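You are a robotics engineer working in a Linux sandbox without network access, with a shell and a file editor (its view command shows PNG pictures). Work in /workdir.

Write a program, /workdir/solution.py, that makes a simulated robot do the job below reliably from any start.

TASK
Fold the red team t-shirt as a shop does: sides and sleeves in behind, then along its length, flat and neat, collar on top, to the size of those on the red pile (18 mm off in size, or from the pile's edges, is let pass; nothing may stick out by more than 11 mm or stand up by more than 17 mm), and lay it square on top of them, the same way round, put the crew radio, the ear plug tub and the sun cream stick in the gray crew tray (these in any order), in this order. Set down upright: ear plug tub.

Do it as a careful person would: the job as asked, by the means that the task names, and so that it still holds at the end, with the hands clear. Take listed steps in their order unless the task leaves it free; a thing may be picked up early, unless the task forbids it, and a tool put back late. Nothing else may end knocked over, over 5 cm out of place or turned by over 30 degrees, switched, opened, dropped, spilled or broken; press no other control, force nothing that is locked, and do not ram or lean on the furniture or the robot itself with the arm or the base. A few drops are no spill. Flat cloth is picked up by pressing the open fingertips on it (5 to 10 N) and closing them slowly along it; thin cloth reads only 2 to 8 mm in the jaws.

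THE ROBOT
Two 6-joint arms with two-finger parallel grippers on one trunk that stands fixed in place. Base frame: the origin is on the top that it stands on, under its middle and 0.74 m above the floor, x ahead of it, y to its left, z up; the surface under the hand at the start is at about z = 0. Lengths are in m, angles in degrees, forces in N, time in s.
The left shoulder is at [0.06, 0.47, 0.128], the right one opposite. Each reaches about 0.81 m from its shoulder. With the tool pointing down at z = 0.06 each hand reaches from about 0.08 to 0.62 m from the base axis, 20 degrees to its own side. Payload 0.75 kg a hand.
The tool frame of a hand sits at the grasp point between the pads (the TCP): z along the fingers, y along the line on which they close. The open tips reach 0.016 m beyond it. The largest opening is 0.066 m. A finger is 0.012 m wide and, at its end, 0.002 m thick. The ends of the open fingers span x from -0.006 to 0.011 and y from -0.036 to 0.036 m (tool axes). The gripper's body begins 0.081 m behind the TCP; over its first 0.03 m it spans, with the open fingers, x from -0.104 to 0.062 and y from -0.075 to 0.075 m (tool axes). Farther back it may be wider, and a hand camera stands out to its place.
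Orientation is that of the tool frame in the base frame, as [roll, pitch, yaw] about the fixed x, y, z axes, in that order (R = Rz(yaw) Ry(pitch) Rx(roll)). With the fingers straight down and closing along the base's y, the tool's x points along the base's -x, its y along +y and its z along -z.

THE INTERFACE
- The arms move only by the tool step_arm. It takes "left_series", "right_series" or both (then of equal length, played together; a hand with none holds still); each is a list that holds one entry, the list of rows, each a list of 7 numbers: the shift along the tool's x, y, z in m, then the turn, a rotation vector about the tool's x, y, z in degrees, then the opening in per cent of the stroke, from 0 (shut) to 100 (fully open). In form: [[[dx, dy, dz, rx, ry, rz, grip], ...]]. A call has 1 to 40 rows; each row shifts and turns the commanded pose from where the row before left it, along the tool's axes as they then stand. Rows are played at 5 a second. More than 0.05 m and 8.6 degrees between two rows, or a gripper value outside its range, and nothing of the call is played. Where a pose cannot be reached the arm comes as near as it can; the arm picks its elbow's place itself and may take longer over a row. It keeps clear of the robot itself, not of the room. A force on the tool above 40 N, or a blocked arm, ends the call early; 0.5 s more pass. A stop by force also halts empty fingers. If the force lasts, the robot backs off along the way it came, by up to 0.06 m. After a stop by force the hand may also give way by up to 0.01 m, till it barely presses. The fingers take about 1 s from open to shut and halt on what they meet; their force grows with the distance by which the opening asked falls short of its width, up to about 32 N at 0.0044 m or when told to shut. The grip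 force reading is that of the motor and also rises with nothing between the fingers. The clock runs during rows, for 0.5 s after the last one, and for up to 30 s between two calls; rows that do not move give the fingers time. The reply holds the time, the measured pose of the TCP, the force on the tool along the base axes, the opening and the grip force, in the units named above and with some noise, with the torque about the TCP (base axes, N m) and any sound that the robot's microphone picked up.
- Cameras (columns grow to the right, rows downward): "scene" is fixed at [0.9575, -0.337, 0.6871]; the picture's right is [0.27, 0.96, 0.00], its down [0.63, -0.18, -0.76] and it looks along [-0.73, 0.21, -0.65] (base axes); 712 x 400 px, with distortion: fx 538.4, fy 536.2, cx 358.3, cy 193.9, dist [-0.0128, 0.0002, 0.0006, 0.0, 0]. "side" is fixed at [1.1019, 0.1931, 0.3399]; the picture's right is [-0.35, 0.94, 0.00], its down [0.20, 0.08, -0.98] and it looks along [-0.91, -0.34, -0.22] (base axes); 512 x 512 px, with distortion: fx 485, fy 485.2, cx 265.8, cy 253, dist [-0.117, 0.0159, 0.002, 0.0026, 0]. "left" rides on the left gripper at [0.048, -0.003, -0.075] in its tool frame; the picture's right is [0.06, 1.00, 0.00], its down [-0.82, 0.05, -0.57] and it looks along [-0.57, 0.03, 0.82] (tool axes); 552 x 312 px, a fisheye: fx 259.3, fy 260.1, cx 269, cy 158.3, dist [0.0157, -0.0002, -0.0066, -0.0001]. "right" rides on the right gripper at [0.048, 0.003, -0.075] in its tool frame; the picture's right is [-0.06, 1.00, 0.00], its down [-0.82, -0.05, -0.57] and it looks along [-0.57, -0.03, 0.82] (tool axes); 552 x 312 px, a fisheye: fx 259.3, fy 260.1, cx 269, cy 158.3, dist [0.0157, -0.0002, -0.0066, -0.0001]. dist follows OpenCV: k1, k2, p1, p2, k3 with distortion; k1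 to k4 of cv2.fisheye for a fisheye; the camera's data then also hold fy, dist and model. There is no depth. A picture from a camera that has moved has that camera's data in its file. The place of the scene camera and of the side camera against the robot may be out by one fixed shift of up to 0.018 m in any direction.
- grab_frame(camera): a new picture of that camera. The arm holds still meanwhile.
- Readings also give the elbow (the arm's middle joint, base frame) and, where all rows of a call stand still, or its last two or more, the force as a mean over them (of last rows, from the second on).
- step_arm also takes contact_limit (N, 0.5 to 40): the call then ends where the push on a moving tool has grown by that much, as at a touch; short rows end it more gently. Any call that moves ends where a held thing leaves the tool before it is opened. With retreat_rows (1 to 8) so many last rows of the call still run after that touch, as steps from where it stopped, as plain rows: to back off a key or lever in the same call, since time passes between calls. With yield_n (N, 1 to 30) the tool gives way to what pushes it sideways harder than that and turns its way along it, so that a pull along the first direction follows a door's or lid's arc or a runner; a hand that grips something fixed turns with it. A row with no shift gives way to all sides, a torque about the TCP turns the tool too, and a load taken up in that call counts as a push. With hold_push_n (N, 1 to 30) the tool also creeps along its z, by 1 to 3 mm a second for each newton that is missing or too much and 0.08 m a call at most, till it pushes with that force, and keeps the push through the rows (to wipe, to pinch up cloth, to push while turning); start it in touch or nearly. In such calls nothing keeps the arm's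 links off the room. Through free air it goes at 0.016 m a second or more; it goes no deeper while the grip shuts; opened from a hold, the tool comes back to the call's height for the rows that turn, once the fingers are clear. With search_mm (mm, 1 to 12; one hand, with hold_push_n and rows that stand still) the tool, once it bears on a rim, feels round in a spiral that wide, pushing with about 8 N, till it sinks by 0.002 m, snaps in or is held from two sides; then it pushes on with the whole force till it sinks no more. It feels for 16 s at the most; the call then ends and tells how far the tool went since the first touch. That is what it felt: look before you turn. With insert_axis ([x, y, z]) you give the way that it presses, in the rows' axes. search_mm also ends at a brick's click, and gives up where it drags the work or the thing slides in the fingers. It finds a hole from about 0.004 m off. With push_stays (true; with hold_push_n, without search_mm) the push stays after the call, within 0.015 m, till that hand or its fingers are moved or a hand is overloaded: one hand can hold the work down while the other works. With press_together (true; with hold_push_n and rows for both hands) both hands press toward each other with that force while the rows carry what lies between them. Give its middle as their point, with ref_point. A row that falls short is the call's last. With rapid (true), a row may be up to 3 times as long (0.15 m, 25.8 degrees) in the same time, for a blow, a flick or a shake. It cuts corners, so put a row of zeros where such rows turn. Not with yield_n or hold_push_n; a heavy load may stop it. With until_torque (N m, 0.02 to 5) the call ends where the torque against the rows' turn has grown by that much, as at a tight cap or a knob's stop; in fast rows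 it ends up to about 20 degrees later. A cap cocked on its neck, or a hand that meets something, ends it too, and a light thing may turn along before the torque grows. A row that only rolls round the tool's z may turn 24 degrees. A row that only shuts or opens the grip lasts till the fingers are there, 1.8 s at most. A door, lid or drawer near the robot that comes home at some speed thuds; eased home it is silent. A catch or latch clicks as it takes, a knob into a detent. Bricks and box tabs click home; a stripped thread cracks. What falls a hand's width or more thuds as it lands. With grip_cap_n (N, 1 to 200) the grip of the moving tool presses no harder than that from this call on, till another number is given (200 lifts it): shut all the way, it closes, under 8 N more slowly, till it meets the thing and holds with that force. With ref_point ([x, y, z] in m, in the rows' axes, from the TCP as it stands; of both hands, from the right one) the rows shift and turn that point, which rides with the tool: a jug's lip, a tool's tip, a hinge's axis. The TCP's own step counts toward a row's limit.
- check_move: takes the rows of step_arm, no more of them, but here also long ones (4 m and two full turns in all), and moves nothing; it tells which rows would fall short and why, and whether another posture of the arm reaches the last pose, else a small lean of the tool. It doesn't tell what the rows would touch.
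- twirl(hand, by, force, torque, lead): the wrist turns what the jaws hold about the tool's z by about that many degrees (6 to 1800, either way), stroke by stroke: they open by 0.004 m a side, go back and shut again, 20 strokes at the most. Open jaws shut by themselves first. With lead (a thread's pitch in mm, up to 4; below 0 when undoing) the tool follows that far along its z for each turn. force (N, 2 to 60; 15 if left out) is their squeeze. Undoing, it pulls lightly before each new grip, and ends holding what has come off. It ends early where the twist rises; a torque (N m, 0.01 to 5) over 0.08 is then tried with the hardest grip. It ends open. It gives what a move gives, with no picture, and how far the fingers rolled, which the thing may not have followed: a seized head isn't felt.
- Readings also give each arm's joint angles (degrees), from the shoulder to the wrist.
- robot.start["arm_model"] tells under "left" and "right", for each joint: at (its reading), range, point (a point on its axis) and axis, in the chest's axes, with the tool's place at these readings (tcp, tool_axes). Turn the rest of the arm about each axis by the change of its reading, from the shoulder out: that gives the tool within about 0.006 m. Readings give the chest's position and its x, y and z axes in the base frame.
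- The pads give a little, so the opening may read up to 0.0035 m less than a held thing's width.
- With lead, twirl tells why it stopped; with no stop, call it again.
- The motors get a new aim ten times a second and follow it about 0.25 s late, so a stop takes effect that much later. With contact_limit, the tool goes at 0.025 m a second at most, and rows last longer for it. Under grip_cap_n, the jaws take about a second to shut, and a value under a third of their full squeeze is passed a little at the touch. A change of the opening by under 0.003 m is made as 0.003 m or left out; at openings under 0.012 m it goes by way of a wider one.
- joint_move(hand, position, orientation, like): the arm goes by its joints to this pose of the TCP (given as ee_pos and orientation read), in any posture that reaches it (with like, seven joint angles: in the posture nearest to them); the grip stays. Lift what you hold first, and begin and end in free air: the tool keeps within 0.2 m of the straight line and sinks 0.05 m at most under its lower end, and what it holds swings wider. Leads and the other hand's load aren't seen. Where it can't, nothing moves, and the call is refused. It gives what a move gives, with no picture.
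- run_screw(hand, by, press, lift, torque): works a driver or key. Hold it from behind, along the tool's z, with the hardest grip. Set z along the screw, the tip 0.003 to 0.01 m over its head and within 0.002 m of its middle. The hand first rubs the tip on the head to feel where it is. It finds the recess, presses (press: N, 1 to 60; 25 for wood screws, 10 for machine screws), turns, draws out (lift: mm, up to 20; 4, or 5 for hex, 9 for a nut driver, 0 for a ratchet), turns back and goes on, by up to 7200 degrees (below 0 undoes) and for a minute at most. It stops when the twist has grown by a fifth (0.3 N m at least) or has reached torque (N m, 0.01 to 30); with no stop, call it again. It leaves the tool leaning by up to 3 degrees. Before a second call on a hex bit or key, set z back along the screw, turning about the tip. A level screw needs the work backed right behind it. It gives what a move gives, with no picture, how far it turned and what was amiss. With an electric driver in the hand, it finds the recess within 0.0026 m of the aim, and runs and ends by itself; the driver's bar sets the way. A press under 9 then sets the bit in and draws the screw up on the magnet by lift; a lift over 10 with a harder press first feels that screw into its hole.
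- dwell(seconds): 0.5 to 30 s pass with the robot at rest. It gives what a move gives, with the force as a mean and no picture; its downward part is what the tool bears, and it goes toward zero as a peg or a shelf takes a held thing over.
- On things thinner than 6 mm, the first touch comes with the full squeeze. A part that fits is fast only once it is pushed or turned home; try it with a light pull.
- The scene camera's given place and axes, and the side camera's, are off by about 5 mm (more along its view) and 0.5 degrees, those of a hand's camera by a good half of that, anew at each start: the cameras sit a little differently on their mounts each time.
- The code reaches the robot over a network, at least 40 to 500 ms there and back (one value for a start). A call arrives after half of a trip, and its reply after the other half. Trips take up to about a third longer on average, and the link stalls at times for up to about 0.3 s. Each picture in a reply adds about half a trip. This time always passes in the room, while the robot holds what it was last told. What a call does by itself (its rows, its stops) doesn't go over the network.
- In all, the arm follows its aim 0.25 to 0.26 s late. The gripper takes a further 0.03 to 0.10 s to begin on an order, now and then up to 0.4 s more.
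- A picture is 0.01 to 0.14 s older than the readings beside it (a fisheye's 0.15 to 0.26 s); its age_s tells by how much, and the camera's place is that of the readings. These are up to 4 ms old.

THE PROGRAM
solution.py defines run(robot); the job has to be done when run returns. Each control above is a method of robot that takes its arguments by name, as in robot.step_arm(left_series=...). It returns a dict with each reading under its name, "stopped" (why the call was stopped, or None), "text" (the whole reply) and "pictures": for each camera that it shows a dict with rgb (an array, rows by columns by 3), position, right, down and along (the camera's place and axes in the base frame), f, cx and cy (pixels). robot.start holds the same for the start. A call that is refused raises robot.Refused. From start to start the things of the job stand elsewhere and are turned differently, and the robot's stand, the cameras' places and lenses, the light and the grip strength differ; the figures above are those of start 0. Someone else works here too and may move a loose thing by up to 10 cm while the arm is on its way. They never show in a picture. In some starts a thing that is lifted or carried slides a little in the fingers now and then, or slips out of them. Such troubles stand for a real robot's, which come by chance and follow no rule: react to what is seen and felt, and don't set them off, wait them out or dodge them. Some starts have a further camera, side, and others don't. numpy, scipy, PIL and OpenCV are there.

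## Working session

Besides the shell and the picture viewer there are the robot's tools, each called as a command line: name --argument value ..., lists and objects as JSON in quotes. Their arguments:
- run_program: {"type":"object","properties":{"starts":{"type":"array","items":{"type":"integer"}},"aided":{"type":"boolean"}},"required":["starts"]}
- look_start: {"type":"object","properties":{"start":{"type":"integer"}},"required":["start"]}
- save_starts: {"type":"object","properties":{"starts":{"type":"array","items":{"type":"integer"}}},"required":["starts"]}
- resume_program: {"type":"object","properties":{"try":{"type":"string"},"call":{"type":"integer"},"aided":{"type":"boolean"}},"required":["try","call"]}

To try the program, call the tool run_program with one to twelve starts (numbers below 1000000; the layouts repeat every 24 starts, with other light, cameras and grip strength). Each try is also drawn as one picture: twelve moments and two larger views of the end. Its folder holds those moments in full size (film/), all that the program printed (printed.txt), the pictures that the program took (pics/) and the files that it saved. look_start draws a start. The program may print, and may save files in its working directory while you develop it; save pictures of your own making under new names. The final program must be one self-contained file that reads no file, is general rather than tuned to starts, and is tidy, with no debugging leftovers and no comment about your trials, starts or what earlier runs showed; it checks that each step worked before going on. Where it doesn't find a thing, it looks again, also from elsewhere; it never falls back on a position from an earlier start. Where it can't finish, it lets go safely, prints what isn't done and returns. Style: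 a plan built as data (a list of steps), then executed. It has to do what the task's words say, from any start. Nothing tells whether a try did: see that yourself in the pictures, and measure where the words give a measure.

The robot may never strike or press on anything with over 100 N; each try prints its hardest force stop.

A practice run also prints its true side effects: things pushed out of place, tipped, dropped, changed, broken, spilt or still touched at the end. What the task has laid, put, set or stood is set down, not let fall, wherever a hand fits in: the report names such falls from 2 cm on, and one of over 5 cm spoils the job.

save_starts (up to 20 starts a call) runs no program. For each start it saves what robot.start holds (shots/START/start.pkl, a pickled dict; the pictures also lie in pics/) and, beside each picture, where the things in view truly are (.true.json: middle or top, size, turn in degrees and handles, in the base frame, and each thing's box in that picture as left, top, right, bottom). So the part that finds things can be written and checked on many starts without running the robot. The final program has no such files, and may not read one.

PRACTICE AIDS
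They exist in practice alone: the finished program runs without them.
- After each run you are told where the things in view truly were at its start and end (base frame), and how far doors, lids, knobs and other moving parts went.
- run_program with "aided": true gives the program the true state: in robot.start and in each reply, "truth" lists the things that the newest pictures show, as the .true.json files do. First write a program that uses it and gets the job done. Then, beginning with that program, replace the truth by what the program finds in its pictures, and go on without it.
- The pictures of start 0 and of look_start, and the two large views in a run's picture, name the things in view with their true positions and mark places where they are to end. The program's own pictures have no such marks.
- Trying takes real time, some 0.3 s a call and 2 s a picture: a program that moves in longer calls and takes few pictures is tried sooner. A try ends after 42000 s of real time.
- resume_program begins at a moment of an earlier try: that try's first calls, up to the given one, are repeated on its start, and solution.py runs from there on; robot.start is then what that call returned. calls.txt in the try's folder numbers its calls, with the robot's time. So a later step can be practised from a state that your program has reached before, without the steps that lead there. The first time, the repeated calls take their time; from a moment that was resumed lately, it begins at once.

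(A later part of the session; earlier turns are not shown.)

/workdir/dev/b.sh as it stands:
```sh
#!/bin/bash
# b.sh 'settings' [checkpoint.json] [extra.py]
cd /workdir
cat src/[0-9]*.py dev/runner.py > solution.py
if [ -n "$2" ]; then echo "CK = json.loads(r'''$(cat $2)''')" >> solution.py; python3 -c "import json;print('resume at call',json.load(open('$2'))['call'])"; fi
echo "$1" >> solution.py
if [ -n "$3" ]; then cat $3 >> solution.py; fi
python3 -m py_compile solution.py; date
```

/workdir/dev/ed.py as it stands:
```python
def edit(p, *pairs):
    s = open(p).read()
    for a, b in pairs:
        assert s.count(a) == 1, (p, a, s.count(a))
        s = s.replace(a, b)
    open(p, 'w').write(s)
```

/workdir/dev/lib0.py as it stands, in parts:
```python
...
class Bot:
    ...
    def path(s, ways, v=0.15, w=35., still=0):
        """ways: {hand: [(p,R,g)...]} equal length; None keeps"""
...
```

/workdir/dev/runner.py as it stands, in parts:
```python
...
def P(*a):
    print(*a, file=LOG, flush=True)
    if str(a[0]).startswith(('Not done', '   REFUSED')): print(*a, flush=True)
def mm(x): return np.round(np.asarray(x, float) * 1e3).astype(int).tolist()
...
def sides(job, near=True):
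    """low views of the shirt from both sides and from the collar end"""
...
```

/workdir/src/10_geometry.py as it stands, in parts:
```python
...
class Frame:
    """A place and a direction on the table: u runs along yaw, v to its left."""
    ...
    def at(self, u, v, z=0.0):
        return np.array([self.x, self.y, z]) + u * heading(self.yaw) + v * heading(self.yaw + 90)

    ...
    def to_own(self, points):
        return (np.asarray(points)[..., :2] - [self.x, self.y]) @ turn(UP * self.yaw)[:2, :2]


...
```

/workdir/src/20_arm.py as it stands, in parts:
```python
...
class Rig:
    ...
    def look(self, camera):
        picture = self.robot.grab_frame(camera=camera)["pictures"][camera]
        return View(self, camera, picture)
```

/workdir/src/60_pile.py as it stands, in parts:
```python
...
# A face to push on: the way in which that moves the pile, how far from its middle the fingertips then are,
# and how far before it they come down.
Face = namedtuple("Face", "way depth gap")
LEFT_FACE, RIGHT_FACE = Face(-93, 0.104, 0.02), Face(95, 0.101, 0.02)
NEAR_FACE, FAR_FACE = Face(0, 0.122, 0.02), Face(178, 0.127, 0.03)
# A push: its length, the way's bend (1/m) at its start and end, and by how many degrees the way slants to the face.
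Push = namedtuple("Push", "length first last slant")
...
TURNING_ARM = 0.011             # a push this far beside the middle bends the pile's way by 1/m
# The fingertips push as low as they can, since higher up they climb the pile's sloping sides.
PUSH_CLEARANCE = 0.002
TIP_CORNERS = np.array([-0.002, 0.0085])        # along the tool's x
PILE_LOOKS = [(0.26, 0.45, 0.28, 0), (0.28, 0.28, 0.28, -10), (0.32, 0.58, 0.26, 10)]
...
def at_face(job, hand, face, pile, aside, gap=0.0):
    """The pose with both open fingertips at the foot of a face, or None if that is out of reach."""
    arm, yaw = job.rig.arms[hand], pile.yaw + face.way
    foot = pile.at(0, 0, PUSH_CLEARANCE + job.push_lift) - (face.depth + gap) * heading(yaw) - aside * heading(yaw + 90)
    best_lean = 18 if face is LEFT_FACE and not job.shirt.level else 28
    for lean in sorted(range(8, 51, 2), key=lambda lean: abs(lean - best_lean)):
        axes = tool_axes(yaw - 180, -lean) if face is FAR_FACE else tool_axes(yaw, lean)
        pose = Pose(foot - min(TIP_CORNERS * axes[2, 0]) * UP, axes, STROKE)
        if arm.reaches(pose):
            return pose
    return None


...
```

```bash
cd /workdir; export OMP_NUM_THREADS=1; python3 - <<'E'
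import sys; sys.path.insert(0,'dev')
from ed import edit
edit('src/60_pile.py',
('''# and how far before it they come down.
Face = namedtuple("Face", "way depth gap")
LEFT_FACE, RIGHT_FACE = Face(-93, 0.104, 0.02), Face(95, 0.101, 0.02)
NEAR_FACE, FAR_FACE = Face(0, 0.122, 0.02), Face(178, 0.127, 0.03)
''','''# how far before it they come down, and how far they clear the table. Higher up they climb the pile's sloping sides.
Face = namedtuple("Face", "way depth gap clearance")
LEFT_FACE, RIGHT_FACE = Face(-93, 0.104, 0.02, 0.002), Face(95, 0.101, 0.02, 0.002)
NEAR_FACE, FAR_FACE = Face(0, 0.122, 0.02, 0.0035), Face(178, 0.127, 0.03, 0.002)
'''),
('''# The fingertips push as low as they can, since higher up they climb the pile's sloping sides.
PUSH_CLEARANCE = 0.002
''',''),
("PUSH_CLEARANCE + job.push_lift","face.clearance + job.push_lift"))
E
cat > dev/x_fol2.py <<'E'

def slabs(job, tag):
    rig = job.rig; rig.look('scene'); M = rig.robot.merged; o = {}
    t = M['folded team t-shirt', True]; p = Frame(*t['centre'][:2], t['yaw'] - 90)
    for k, t in M.items():
        if 'folded' in k[0] and not k[1]: o['low'] = p.to_own(np.array(t['centre']))
        if k[0] == 'red team t-shirt': o['mid'] = p.to_own(np.array(t['centre'])); o['neck'] = p.to_own(np.array(t['neck'])); o['hem'] = p.to_own(np.array(t['own_corners'][:2]))[:, 0]; o['hemz'] = np.array(t['own_corners'])[:2, 2]; o['top'] = t['top_z']
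    P('   SLABS', tag, ' '.join(f'{k} {mm(v)}' for k, v in sorted(o.items())), 'home', mm(job.pile_home.to_own(job.pile.at(0, 0))) if tag == 'return' else '')
def after(step):
    def act(job):
        try: step.action(job)
        finally: slabs(job, step.name)
    return step._replace(action=act)
PLAN = [after(s) if s.name in ('fetch', 'smooth', 'return') else s for s in PLAN]
shift0 = top_shirt_shift
def top_shirt_shift(job):
    r = shift0(job); slabs(job, f'held shift {r*1e3:.1f}'); return r
E
dev/b.sh "STOP='return'; SNAP=False; SIDES=()" "" dev/x_fol2.py
```

```text
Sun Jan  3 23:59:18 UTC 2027
```

run_program --starts '[529,536,542,541,517,133,527,528,547,190,176,525]' --aided true

```text
start 529: the program ran to its end; ended at 405 s after 212 calls; force stops 0; side effects: none; picture: runs/137_start529/film.png
truly, at the start (base frame, m): red team t-shirt middle [0.321, 0.05, 0.002], its own corners (two of the hem, then the upper outer ends) [[0.581, -0.132, 0.002], [0.581, 0.232, 0.003], [0.194, 0.324, 0.003], [0.194, -0.224, 0.003]], the middle of its top edge [0.097, 0.05, 0.002], 100% lying open; crew radio middle [0.417, -0.208, 0.015], turned 77.0 degrees; gray crew tray top [0.335, -0.35, 0.004], turned 90.0 degrees; ear plug tub middle [0.501, -0.335, 0.023], turned 73.0 degrees; sun cream stick middle [0.539, -0.415, 0.035], turned 76.0 degrees; folded team t-shirt middle [0.359, 0.49, 0.031], turned 91.0 degrees; folded team t-shirt middle [0.362, 0.486, 0.01], turned 89.0 degrees; gray crew tray middle [0.335, -0.35, 0.015], turned 90.0 degrees
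truly, at the end (base frame, m): red team t-shirt middle [0.372, 0.491, 0.053], its own corners (two of the hem, then the upper outer ends) [[0.253, 0.438, 0.051], [0.249, 0.524, 0.051], [0.342, 0.428, 0.062], [0.32, 0.541, 0.051]], the middle of its top edge [0.258, 0.481, 0.049], 27% lying open; crew radio middle [0.417, -0.208, 0.015], turned 77.0 degrees; gray crew tray top [0.335, -0.35, 0.004], turned 90.0 degrees; ear plug tub middle [0.501, -0.335, 0.023], turned 73.0 degrees; sun cream stick middle [0.539, -0.415, 0.035], turned 76.0 degrees; gray crew tray middle [0.335, -0.35, 0.015], turned 90.0 degrees; folded team t-shirt middle [0.364, 0.488, 0.031], turned 93.0 degrees; folded team t-shirt middle [0.351, 0.483, 0.01], turned 94.0 degrees

start 536: the program ran to its end; ended at 463 s after 210 calls; force stops 0; side effects: none; picture: runs/137_start536/film.png
truly, at the start (base frame, m): red team t-shirt middle [0.321, 0.05, 0.002], its own corners (two of the hem, then the upper outer ends) [[0.581, -0.132, 0.002], [0.581, 0.232, 0.003], [0.194, 0.324, 0.003], [0.194, -0.224, 0.003]], the middle of its top edge [0.097, 0.05, 0.002], 100% lying open; crew radio middle [0.502, -0.259, 0.015], turned 82.0 degrees; gray crew tray top [0.335, -0.35, 0.004], turned 90.0 degrees; ear plug tub middle [0.541, -0.353, 0.023], turned 69.0 degrees; sun cream stick middle [0.482, -0.428, 0.035], turned 88.0 degrees; gray crew tray middle [0.335, -0.35, 0.015], turned 90.0 degrees
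truly, at the end (base frame, m): red team t-shirt middle [0.372, 0.48, 0.052], its own corners (two of the hem, then the upper outer ends) [[0.243, 0.479, 0.048], [0.266, 0.554, 0.051], [0.317, 0.427, 0.055], [0.353, 0.539, 0.051]], the middle of its top edge [0.262, 0.512, 0.049], 28% lying open; crew radio middle [0.502, -0.259, 0.015], turned 82.0 degrees; gray crew tray top [0.335, -0.35, 0.004], turned 90.0 degrees; ear plug tub middle [0.541, -0.353, 0.023], turned 69.0 degrees; sun cream stick middle [0.482, -0.428, 0.035], turned 88.0 degrees; gray crew tray middle [0.335, -0.35, 0.015], turned 90.0 degrees; folded team t-shirt middle [0.373, 0.478, 0.031], turned 73.0 degrees; folded team t-shirt middle [0.368, 0.484, 0.01], turned 72.0 degrees

start 542: the program ran to its end; ended at 393 s after 205 calls; force stops 0; side effects: none; picture: runs/137_start542/film.png
truly, at the start (base frame, m): red team t-shirt middle [0.321, 0.0, 0.002], its own corners (two of the hem, then the upper outer ends) [[0.581, -0.182, 0.002], [0.581, 0.182, 0.003], [0.194, 0.274, 0.003], [0.194, -0.274, 0.003]], the middle of its top edge [0.097, 0.0, 0.002], 100% lying open; crew radio middle [0.389, -0.239, 0.015], turned 91.0 degrees; gray crew tray top [0.335, -0.4, 0.004], turned 90.0 degrees; ear plug tub middle [0.55, -0.398, 0.023], turned 118.0 degrees; sun cream stick middle [0.525, -0.329, 0.035], turned 122.0 degrees; folded team t-shirt middle [0.361, 0.419, 0.031], turned 107.0 degrees; folded team t-shirt middle [0.363, 0.41, 0.01], turned 105.0 degrees; gray crew tray middle [0.335, -0.4, 0.015], turned 90.0 degrees
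truly, at the end (base frame, m): red team t-shirt middle [0.372, 0.432, 0.052], its own corners (two of the hem, then the upper outer ends) [[0.257, 0.361, 0.052], [0.237, 0.45, 0.053], [0.356, 0.355, 0.06], [0.321, 0.485, 0.051]], the middle of its top edge [0.271, 0.382, 0.049], 28% lying open; crew radio middle [0.389, -0.239, 0.015], turned 91.0 degrees; gray crew tray top [0.335, -0.4, 0.004], turned 90.0 degrees; ear plug tub middle [0.55, -0.398, 0.023], turned 118.0 degrees; sun cream stick middle [0.525, -0.329, 0.035], turned 122.0 degrees; folded team t-shirt middle [0.362, 0.434, 0.031], turned 105.0 degrees; gray crew tray middle [0.335, -0.4, 0.015], turned 90.0 degrees; folded team t-shirt middle [0.353, 0.423, 0.01], turned 108.0 degrees

start 541: the program ran to its end; ended at 318 s after 180 calls; force stops 0; side effects: none; picture: runs/137_start541/film.png
truly, at the start (base frame, m): red team t-shirt middle [0.371, 0.05, 0.002], its own corners (two of the hem, then the upper outer ends) [[0.631, -0.132, 0.002], [0.631, 0.232, 0.003], [0.244, 0.324, 0.003], [0.244, -0.224, 0.003]], the middle of its top edge [0.147, 0.05, 0.002], 100% lying open; crew radio middle [0.547, -0.202, 0.015], turned 97.0 degrees; gray crew tray top [0.385, -0.35, 0.004], turned 90.0 degrees; ear plug tub middle [0.565, -0.281, 0.023], turned 67.0 degrees; sun cream stick middle [0.557, -0.417, 0.035], turned 105.0 degrees; folded team t-shirt middle [0.477, 0.426, 0.031], turned 87.0 degrees; folded team t-shirt middle [0.479, 0.426, 0.01], turned 84.0 degrees; gray crew tray middle [0.385, -0.35, 0.015], turned 90.0 degrees
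truly, at the end (base frame, m): red team t-shirt middle [0.484, 0.431, 0.053], its own corners (two of the hem, then the upper outer ends) [[0.35, 0.395, 0.047], [0.349, 0.466, 0.052], [0.442, 0.367, 0.055], [0.45, 0.457, 0.051]], the middle of its top edge [0.38, 0.453, 0.05], 27% lying open; crew radio middle [0.547, -0.202, 0.015], turned 97.0 degrees; gray crew tray top [0.385, -0.35, 0.004], turned 90.0 degrees; ear plug tub middle [0.565, -0.281, 0.023], turned 67.0 degrees; sun cream stick middle [0.557, -0.417, 0.035], turned 105.0 degrees; gray crew tray middle [0.385, -0.35, 0.015], turned 90.0 degrees; folded team t-shirt middle [0.474, 0.43, 0.031], turned 89.0 degrees; folded team t-shirt middle [0.479, 0.433, 0.01], turned 86.0 degrees

start 517: the program ran to its end; ended at 323 s after 182 calls; force stops 0; side effects: none; picture: runs/137_start517/film.png
truly, at the start (base frame, m): red team t-shirt middle [0.371, 0.05, 0.002], its own corners (two of the hem, then the upper outer ends) [[0.631, -0.132, 0.002], [0.631, 0.232, 0.003], [0.244, 0.324, 0.003], [0.244, -0.224, 0.003]], the middle of its top edge [0.147, 0.05, 0.002], 100% lying open; crew radio middle [0.547, -0.202, 0.015], turned 97.0 degrees; gray crew tray top [0.385, -0.35, 0.004], turned 90.0 degrees; ear plug tub middle [0.565, -0.281, 0.023], turned 67.0 degrees; sun cream stick middle [0.557, -0.417, 0.035], turned 105.0 degrees; folded team t-shirt middle [0.477, 0.426, 0.031], turned 87.0 degrees; folded team t-shirt middle [0.479, 0.426, 0.01], turned 84.0 degrees; gray crew tray middle [0.385, -0.35, 0.015], turned 90.0 degrees
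truly, at the end (base frame, m): red team t-shirt middle [0.485, 0.432, 0.052], its own corners (two of the hem, then the upper outer ends) [[0.352, 0.39, 0.045], [0.371, 0.5, 0.049], [0.429, 0.382, 0.059], [0.42, 0.397, 0.051]], the middle of its top edge [0.37, 0.457, 0.049], 28% lying open; crew radio middle [0.547, -0.202, 0.015], turned 97.0 degrees; gray crew tray top [0.385, -0.35, 0.004], turned 90.0 degrees; ear plug tub middle [0.565, -0.281, 0.023], turned 67.0 degrees; sun cream stick middle [0.557, -0.417, 0.035], turned 105.0 degrees; gray crew tray middle [0.385, -0.35, 0.015], turned 90.0 degrees; folded team t-shirt middle [0.474, 0.427, 0.031], turned 88.0 degrees; folded team t-shirt middle [0.478, 0.429, 0.01], turned 86.0 degrees

start 133: the program ran to its end; ended at 333 s after 175 calls; force stops 0; side effects: none; picture: runs/137_start133/film.png
truly, at the start (base frame, m): red team t-shirt middle [0.371, 0.05, 0.002], its own corners (two of the hem, then the upper outer ends) [[0.631, -0.132, 0.002], [0.631, 0.232, 0.003], [0.244, 0.324, 0.003], [0.244, -0.224, 0.003]], the middle of its top edge [0.147, 0.05, 0.002], 100% lying open; crew radio middle [0.547, -0.202, 0.015], turned 97.0 degrees; gray crew tray top [0.385, -0.35, 0.004], turned 90.0 degrees; ear plug tub middle [0.565, -0.281, 0.023], turned 67.0 degrees; sun cream stick middle [0.557, -0.417, 0.035], turned 105.0 degrees; gray crew tray middle [0.385, -0.35, 0.015], turned 90.0 degrees
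truly, at the end (base frame, m): red team t-shirt middle [0.486, 0.429, 0.052], its own corners (two of the hem, then the upper outer ends) [[0.356, 0.394, 0.051], [0.37, 0.482, 0.051], [0.433, 0.362, 0.059], [0.461, 0.503, 0.051]], the middle of its top edge [0.371, 0.451, 0.05], 27% lying open; crew radio middle [0.547, -0.202, 0.015], turned 97.0 degrees; gray crew tray top [0.385, -0.35, 0.004], turned 90.0 degrees; ear plug tub middle [0.565, -0.281, 0.023], turned 67.0 degrees; sun cream stick middle [0.557, -0.417, 0.035], turned 105.0 degrees; gray crew tray middle [0.385, -0.35, 0.015], turned 90.0 degrees; folded team t-shirt middle [0.476, 0.427, 0.031], turned 86.0 degrees; folded team t-shirt middle [0.475, 0.431, 0.01], turned 86.0 degrees

start 527: the program ran to its end; ended at 358 s after 192 calls; force stops 0; side effects: none; picture: runs/137_start527/film.png
truly, at the start (base frame, m): red team t-shirt middle [0.371, 0.1, 0.002], its own corners (two of the hem, then the upper outer ends) [[0.631, -0.082, 0.002], [0.631, 0.282, 0.003], [0.244, 0.374, 0.003], [0.244, -0.174, 0.003]], the middle of its top edge [0.147, 0.1, 0.002], 100% lying open; crew radio middle [0.563, -0.211, 0.015], turned 76.0 degrees; gray crew tray top [0.385, -0.3, 0.004], turned 90.0 degrees; ear plug tub middle [0.532, -0.333, 0.023], turned 113.0 degrees; sun cream stick middle [0.547, -0.407, 0.035], turned 64.0 degrees; folded team t-shirt middle [0.429, 0.519, 0.031], turned 105.0 degrees; folded team t-shirt middle [0.43, 0.51, 0.01], turned 102.0 degrees; gray crew tray middle [0.385, -0.3, 0.015], turned 90.0 degrees
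truly, at the end (base frame, m): red team t-shirt middle [0.432, 0.519, 0.052], its own corners (two of the hem, then the upper outer ends) [[0.325, 0.454, 0.049], [0.305, 0.528, 0.049], [0.414, 0.441, 0.061], [0.378, 0.566, 0.051]], the middle of its top edge [0.322, 0.483, 0.049], 27% lying open; crew radio middle [0.563, -0.211, 0.015], turned 76.0 degrees; gray crew tray top [0.385, -0.3, 0.004], turned 90.0 degrees; ear plug tub middle [0.532, -0.333, 0.023], turned 113.0 degrees; sun cream stick middle [0.547, -0.407, 0.035], turned 64.0 degrees; gray crew tray middle [0.385, -0.3, 0.015], turned 90.0 degrees; folded team t-shirt middle [0.421, 0.519, 0.031], turned 105.0 degrees; folded team t-shirt middle [0.418, 0.514, 0.01], turned 104.0 degrees

start 528: the program ran to its end; ended at 386 s after 194 calls; force stops 0; side effects: none; picture: runs/137_start528/film.png
truly, at the start (base frame, m): red team t-shirt middle [0.321, 0.1, 0.002], its own corners (two of the hem, then the upper outer ends) [[0.581, -0.082, 0.002], [0.581, 0.282, 0.003], [0.194, 0.374, 0.003], [0.194, -0.174, 0.003]], the middle of its top edge [0.097, 0.1, 0.002], 100% lying open; crew radio middle [0.506, -0.208, 0.015], turned 96.0 degrees; gray crew tray top [0.335, -0.3, 0.004], turned 90.0 degrees; ear plug tub middle [0.49, -0.286, 0.023], turned 103.0 degrees; sun cream stick middle [0.475, -0.392, 0.035], turned 111.0 degrees; folded team t-shirt middle [0.342, 0.545, 0.031], turned 118.0 degrees; folded team t-shirt middle [0.346, 0.542, 0.01], turned 116.0 degrees; gray crew tray middle [0.335, -0.3, 0.015], turned 90.0 degrees
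truly, at the end (base frame, m): red team t-shirt middle [0.353, 0.556, 0.052], its own corners (two of the hem, then the upper outer ends) [[0.269, 0.447, 0.053], [0.222, 0.533, 0.052], [0.348, 0.483, 0.062], [0.29, 0.592, 0.052]], the middle of its top edge [0.258, 0.495, 0.051], 28% lying open; crew radio middle [0.506, -0.208, 0.015], turned 96.0 degrees; gray crew tray top [0.335, -0.3, 0.004], turned 90.0 degrees; ear plug tub middle [0.49, -0.286, 0.023], turned 103.0 degrees; sun cream stick middle [0.475, -0.392, 0.035], turned 111.0 degrees; gray crew tray middle [0.335, -0.3, 0.015], turned 90.0 degrees; folded team t-shirt middle [0.344, 0.553, 0.031], turned 119.0 degrees; folded team t-shirt middle [0.344, 0.553, 0.01], turned 118.0 degrees

start 547: the program ran to its end; ended at 380 s after 207 calls; force stops 0; side effects: none; picture: runs/137_start547/film.png
truly, at the start (base frame, m): red team t-shirt middle [0.371, 0.05, 0.002], its own corners (two of the hem, then the upper outer ends) [[0.631, -0.132, 0.002], [0.631, 0.232, 0.003], [0.244, 0.324, 0.003], [0.244, -0.224, 0.003]], the middle of its top edge [0.147, 0.05, 0.002], 100% lying open; crew radio middle [0.562, -0.198, 0.015], turned 100.0 degrees; gray crew tray top [0.385, -0.35, 0.004], turned 90.0 degrees; ear plug tub middle [0.589, -0.319, 0.023], turned 123.0 degrees; sun cream stick middle [0.559, -0.413, 0.035], turned 108.0 degrees; folded team t-shirt middle [0.381, 0.474, 0.031], turned 97.0 degrees; folded team t-shirt middle [0.38, 0.466, 0.01], turned 94.0 degrees; gray crew tray middle [0.385, -0.35, 0.015], turned 90.0 degrees
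truly, at the end (base frame, m): red team t-shirt middle [0.406, 0.485, 0.052], its own corners (two of the hem, then the upper outer ends) [[0.299, 0.42, 0.052], [0.267, 0.511, 0.049], [0.372, 0.408, 0.055], [0.368, 0.537, 0.051]], the middle of its top edge [0.29, 0.484, 0.049], 28% lying open; crew radio middle [0.562, -0.198, 0.015], turned 100.0 degrees; gray crew tray top [0.385, -0.35, 0.004], turned 90.0 degrees; ear plug tub middle [0.589, -0.319, 0.023], turned 123.0 degrees; sun cream stick middle [0.559, -0.413, 0.035], turned 108.0 degrees; gray crew tray middle [0.385, -0.35, 0.015], turned 90.0 degrees; folded team t-shirt middle [0.39, 0.477, 0.031], turned 100.0 degrees; folded team t-shirt middle [0.387, 0.473, 0.01], turned 99.0 degrees

start 190: the program ran to its end; ended at 352 s after 188 calls; force stops 0; side effects: none; picture: runs/137_start190/film.png
truly, at the start (base frame, m): red team t-shirt middle [0.371, 0.05, 0.002], its own corners (two of the hem, then the upper outer ends) [[0.631, -0.132, 0.002], [0.631, 0.232, 0.003], [0.244, 0.324, 0.003], [0.244, -0.224, 0.003]], the middle of its top edge [0.147, 0.05, 0.002], 100% lying open; crew radio middle [0.521, -0.218, 0.015], turned 91.0 degrees; gray crew tray top [0.385, -0.35, 0.004], turned 90.0 degrees; ear plug tub middle [0.531, -0.315, 0.023], turned 84.0 degrees; sun cream stick middle [0.542, -0.429, 0.035], turned 81.0 degrees; gray crew tray middle [0.385, -0.35, 0.015], turned 90.0 degrees
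truly, at the end (base frame, m): red team t-shirt middle [0.388, 0.475, 0.053], its own corners (two of the hem, then the upper outer ends) [[0.273, 0.418, 0.051], [0.259, 0.478, 0.052], [0.374, 0.392, 0.06], [0.332, 0.531, 0.051]], the middle of its top edge [0.277, 0.45, 0.049], 26% lying open; crew radio middle [0.521, -0.218, 0.015], turned 91.0 degrees; gray crew tray top [0.385, -0.35, 0.004], turned 90.0 degrees; ear plug tub middle [0.531, -0.315, 0.023], turned 84.0 degrees; sun cream stick middle [0.542, -0.429, 0.035], turned 81.0 degrees; folded team t-shirt middle [0.387, 0.479, 0.031], turned 104.0 degrees; gray crew tray middle [0.385, -0.35, 0.015], turned 90.0 degrees; folded team t-shirt middle [0.383, 0.473, 0.01], turned 103.0 degrees

start 176: the program ran to its end; ended at 396 s after 184 calls; force stops 0; side effects: none; picture: runs/137_start176/film.png
truly, at the start (base frame, m): red team t-shirt middle [0.321, 0.05, 0.002], its own corners (two of the hem, then the upper outer ends) [[0.581, -0.132, 0.002], [0.581, 0.232, 0.003], [0.194, 0.324, 0.003], [0.194, -0.224, 0.003]], the middle of its top edge [0.097, 0.05, 0.002], 100% lying open; crew radio middle [0.502, -0.259, 0.015], turned 82.0 degrees; gray crew tray top [0.335, -0.35, 0.004], turned 90.0 degrees; ear plug tub middle [0.541, -0.353, 0.023], turned 69.0 degrees; sun cream stick middle [0.482, -0.428, 0.035], turned 88.0 degrees; folded team t-shirt middle [0.359, 0.476, 0.031], turned 70.0 degrees; folded team t-shirt middle [0.36, 0.47, 0.01], turned 67.0 degrees; gray crew tray middle [0.335, -0.35, 0.015], turned 90.0 degrees
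truly, at the end (base frame, m): red team t-shirt middle [0.38, 0.48, 0.051], its own corners (two of the hem, then the upper outer ends) [[0.251, 0.47, 0.052], [0.273, 0.56, 0.051], [0.321, 0.438, 0.056], [0.363, 0.546, 0.051]], the middle of its top edge [0.277, 0.539, 0.051], 29% lying open; crew radio middle [0.502, -0.259, 0.015], turned 82.0 degrees; gray crew tray top [0.335, -0.35, 0.004], turned 90.0 degrees; ear plug tub middle [0.541, -0.353, 0.023], turned 69.0 degrees; sun cream stick middle [0.482, -0.428, 0.035], turned 88.0 degrees; gray crew tray middle [0.335, -0.35, 0.015], turned 90.0 degrees; folded team t-shirt middle [0.368, 0.484, 0.031], turned 71.0 degrees; folded team t-shirt middle [0.365, 0.484, 0.01], turned 70.0 degrees

start 525: the program ran to its end; ended at 335 s after 185 calls; force stops 0; side effects: none; picture: runs/137_start525/film.png
truly, at the start (base frame, m): red team t-shirt middle [0.321, 0.05, 0.002], its own corners (two of the hem, then the upper outer ends) [[0.581, -0.132, 0.002], [0.581, 0.232, 0.003], [0.194, 0.324, 0.003], [0.194, -0.224, 0.003]], the middle of its top edge [0.097, 0.05, 0.002], 100% lying open; crew radio middle [0.514, -0.242, 0.015], turned 125.0 degrees; gray crew tray top [0.335, -0.35, 0.004], turned 90.0 degrees; ear plug tub middle [0.507, -0.368, 0.023], turned 59.0 degrees; sun cream stick middle [0.541, -0.437, 0.035], turned 115.0 degrees; folded team t-shirt middle [0.412, 0.478, 0.031], turned 103.0 degrees; folded team t-shirt middle [0.413, 0.468, 0.01], turned 100.0 degrees; gray crew tray middle [0.335, -0.35, 0.015], turned 90.0 degrees
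truly, at the end (base frame, m): red team t-shirt middle [0.427, 0.492, 0.052], its own corners (two of the hem, then the upper outer ends) [[0.318, 0.427, 0.052], [0.292, 0.511, 0.05], [0.395, 0.424, 0.059], [0.378, 0.535, 0.051]], the middle of its top edge [0.316, 0.477, 0.048], 27% lying open; crew radio middle [0.514, -0.242, 0.015], turned 125.0 degrees; gray crew tray top [0.335, -0.35, 0.004], turned 90.0 degrees; ear plug tub middle [0.507, -0.368, 0.023], turned 59.0 degrees; sun cream stick middle [0.541, -0.437, 0.035], turned 115.0 degrees; gray crew tray middle [0.335, -0.35, 0.015], turned 90.0 degrees; folded team t-shirt middle [0.413, 0.483, 0.031], turned 101.0 degrees; folded team t-shirt middle [0.403, 0.473, 0.01], turned 103.0 degrees
```

```bash
cd /workdir; for d in runs/137_*; do echo ${d: -3} pushes $(sed -n '/== fetch/,$p' $d/log.txt | grep "PUSH\|== return" | awk '{print $3}' | tr '\n' ' '); grep -h "SLABS\|STOP" $d/log.txt | grep -v "left the tool\|SLABS fetch" | cut -c9-150; done
```

```text
133 pushes -93 0 -93 -93 -93 t=265 95 95 95 95
 held shift 1.5 hem [-117, -109] hemz [50, 51] low [-3, 0] mid [9, 3] neck [-109, 19] top 77 home 
 smooth hem [-118, -110] hemz [51, 51] low [-3, 0] mid [10, 1] neck [-106, 17] top 72 home 
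 return hem [-117, -110] hemz [51, 51] low [-1, 4] mid [10, 3] neck [-106, 17] top 72 home [-5, 1]
176 pushes -93 -93 0 0 -93 -93 -93 t=312 95 95 95 178 95
 held shift 1.0 hem [-106, -115] hemz [52, 51] low [0, 4] mid [11, -1] neck [-104, 21] top 81 home 
 smooth hem [-106, -115] hemz [52, 51] low [0, 4] mid [12, 0] neck [-104, 22] top 68 home 
 return hem [-106, -115] hemz [52, 51] low [-3, -1] mid [13, 0] neck [-104, 22] top 69 home [4, 7]
190 pushes -93 -93 0 -93 -93 -93 t=270 95 95 95 95 95
 held shift 1.0 hem [-125, -124] hemz [50, 52] low [-5, -1] mid [1, -4] neck [-114, 3] top 74 home 
 smooth hem [-126, -125] hemz [50, 52] low [-5, -1] mid [0, -5] neck [-114, -2] top 72 home 
 return hem [-125, -124] hemz [51, 52] low [-5, -5] mid [0, -4] neck [-114, -2] top 72 home [-4, 2]
517 pushes -93 -93 -93 -93 t=233 95 95 95 95 95 -93
 held shift 3.0 hem [-120, -105] hemz [45, 50] low [1, 0] mid [9, 5] neck [-106, 28] top 80 home 
 smooth hem [-121, -105] hemz [45, 49] low [1, 0] mid [11, 4] neck [-104, 26] top 71 home 
 return hem [-121, -105] hemz [45, 49] low [4, 2] mid [11, 5] neck [-105, 26] top 71 home [-6, 5]
525 pushes -93 -93 0 -93 -93 -93 t=247 95 95 95 95 178 95
 held shift 13.5 hem [-117, -129] hemz [51, 49] low [-13, 1] mid [-1, 2] neck [-113, 0] top 83 home 
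 smooth hem [-104, -115] hemz [52, 50] low [-13, 1] mid [15, 5] neck [-97, 10] top 73 home 
 return hem [-104, -113] hemz [52, 50] low [-12, -8] mid [15, 6] neck [-96, 13] top 73 home [0, 8]
527 pushes -93 -93 0 -93 -93 -93 t=262 95 95 95 95 95 95
 held shift 1.0 hem [-109, -109] hemz [50, 52] low [-1, 2] mid [11, 1] neck [-105, 3] top 78 home 
 smooth hem [-110, -110] hemz [50, 49] low [-1, 2] mid [9, -4] neck [-106, -10] top 71 home 
 return hem [-110, -110] hemz [49, 49] low [-4, -4] mid [11, -3] neck [-105, -9] top 71 home [-9, -2]
528 pushes -93 -93 -93 0 -93 -93 -93 t=285 95 95 95 95 95 95
 held shift 1.0 hem [-116, -116] hemz [52, 51] low [1, 3] mid [8, -1] neck [-107, -3] top 78 home 
 smooth hem [-116, -116] hemz [52, 52] low [1, 3] mid [9, -4] neck [-103, -9] top 73 home 
 return hem [-117, -116] hemz [53, 52] low [0, 0] mid [9, -2] neck [-103, -9] top 73 home [2, 4]
529 pushes -93 -93 0 -93 -93 -93 t=260 95 95 95 95 95 95 95 178 -93 178
 held shift 15.5 hem [-128, -129] hemz [44, 49] low [-20, -1] mid [-9, 2] neck [-126, 0] top 78 home 
 smooth hem [-113, -113] hemz [51, 52] low [-20, -1] mid [8, 1] neck [-106, -3] top 72 home 
 return hem [-113, -113] hemz [51, 51] low [-13, -4] mid [8, 3] neck [-106, -1] top 72 home [-1, -1]
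536 pushes -93 -93 0 0 -93 -93 -93 t=319 95 95 95 95 178 -93 95 -93 95
 held shift 4.0 hem [-123, -124] hemz [49, 51] low [-5, 1] mid [-1, 1] neck [-117, -1] top 81 home 
 smooth hem [-123, -124] hemz [49, 51] low [-5, 1] mid [0, 0] neck [-115, -2] top 69 home 
 return hem [-125, -125] hemz [48, 51] low [-7, 4] mid [-2, 2] neck [-116, 0] top 69 home [0, 3]
541 pushes -93 -93 -93 -93 t=238 95 95 95 95 95
 held shift 4.0 hem [-124, -125] hemz [47, 52] low [1, -2] mid [9, 1] neck [-95, 22] top 78 home 
 smooth hem [-125, -126] hemz [47, 52] low [1, -2] mid [9, 1] neck [-95, 21] top 74 home 
 return hem [-123, -126] hemz [47, 52] low [5, 3] mid [10, 1] neck [-94, 21] top 74 home [-12, 6]
542 pushes -93 -93 0 -93 -93 -93 t=272 95 95 95 95 95 178 95 178
 held shift 11.0 hem [-129, -129] hemz [42, 49] low [-10, -5] mid [-3, -4] neck [-114, -26] top 79 home 
 smooth hem [-119, -117] hemz [52, 53] low [-10, -5] mid [10, -5] neck [-101, -27] top 68 home 
 return hem [-120, -117] hemz [52, 53] low [-12, -8] mid [9, -5] neck [-101, -27] top 69 home [0, 11]
547 pushes -93 -93 0 -93 -93 -93 -93 t=266 95 95 95 95 95 95 178 -93
 held shift 0.5 hem [-100, -115] hemz [52, 49] low [2, 6] mid [16, 6] neck [-99, 28] top 81 home 
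 smooth hem [-100, -115] hemz [52, 49] low [2, 6] mid [17, 6] neck [-97, 25] top 72 home 
 return hem [-100, -115] hemz [52, 49] low [-4, -3] mid [17, 5] neck [-97, 24] top 72 home [10, 4]
```

```bash
cd /workdir; export OMP_NUM_THREADS=1; python3 dev/fu.py 137; python3 dev/so.py 137
```

```text
137/133 lay w214 | L[111,106,99] R[105,102,98] w216 fit u[-135,116] v[-100,110] seen 0.88
137/176 lay w227 | L[112,108,101] R[115,113,107] w227 fit u[-137,114] v[-111,112] seen 0.86
137/190 lay w210 | L[106,106,99] R[105,102,99] w211 fit u[-136,106] v[-105,106] seen 0.94
137/517 lay w225 | L[120,115,105] R[105,102,101] w225 fit u[-134,120] v[-100,121] seen 0.91
137/525 lay w219 | L[117,112,107] R[103,100,97] w220 fit u[-133,138] v[-99,115] seen 0.88
137/527 lay w211 | L[105,104,99] R[113,112,101] w218 fit u[-135,117] v[-115,105] seen 0.89
137/528 lay w217 | L[106,105,100] R[111,106,99] w217 fit u[-134,114] v[-111,106] seen 0.94
137/529 lay w216 | L[111,109,103] R[104,104,100] w215 fit u[-132,137] v[-103,106] seen 0.84
137/536 lay w217 | L[113,111,105] R[106,105,104] w219 fit u[-136,110] v[-103,114] seen 0.89
137/541 lay w216 | L[111,107,98] R[105,101,96] w216 fit u[-135,114] v[-106,105] seen 0.92
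137/542 lay w230 | L[126,120,107] R[105,103,96] w231 fit u[-131,130] v[-105,112] seen 0.88
137/547 lay w220 | L[113,110,104] R[106,104,99] w219 fit u[-136,123] v[-102,112] seen 0.76
137/133 size 252x210 fill 0.91 beyond median edge: near,far,left,right [5, 1, 6, 6]
137/176 size 250x227 fill 0.90 beyond median edge: near,far,left,right [6, 3, 9, 10]
137/190 size 248x211 fill 0.90 beyond median edge: near,far,left,right [7, 2, 3, 11]
137/517 size 253x218 fill 0.91 beyond median edge: near,far,left,right [7, 2, 5, 8]
137/525 size 256x216 fill 0.91 beyond median edge: near,far,left,right [5, 2, 5, 8]
137/527 size 253x223 fill 0.89 beyond median edge: near,far,left,right [11, 0, 8, 10]
137/528 size 247x219 fill 0.90 beyond median edge: near,far,left,right [6, 3, 7, 10]
137/529 size 254x218 fill 0.88 beyond median edge: near,far,left,right [7, 6, 8, 6]
137/536 size 248x218 fill 0.92 beyond median edge: near,far,left,right [9, 2, 4, 6]
137/541 size 258x214 fill 0.88 beyond median edge: near,far,left,right [6, 3, 11, 10]
137/542 size 250x229 fill 0.88 beyond median edge: near,far,left,right [6, 1, 13, 13]
137/547 size 249x219 fill 0.91 beyond median edge: near,far,left,right [5, 5, 8, 8]
```

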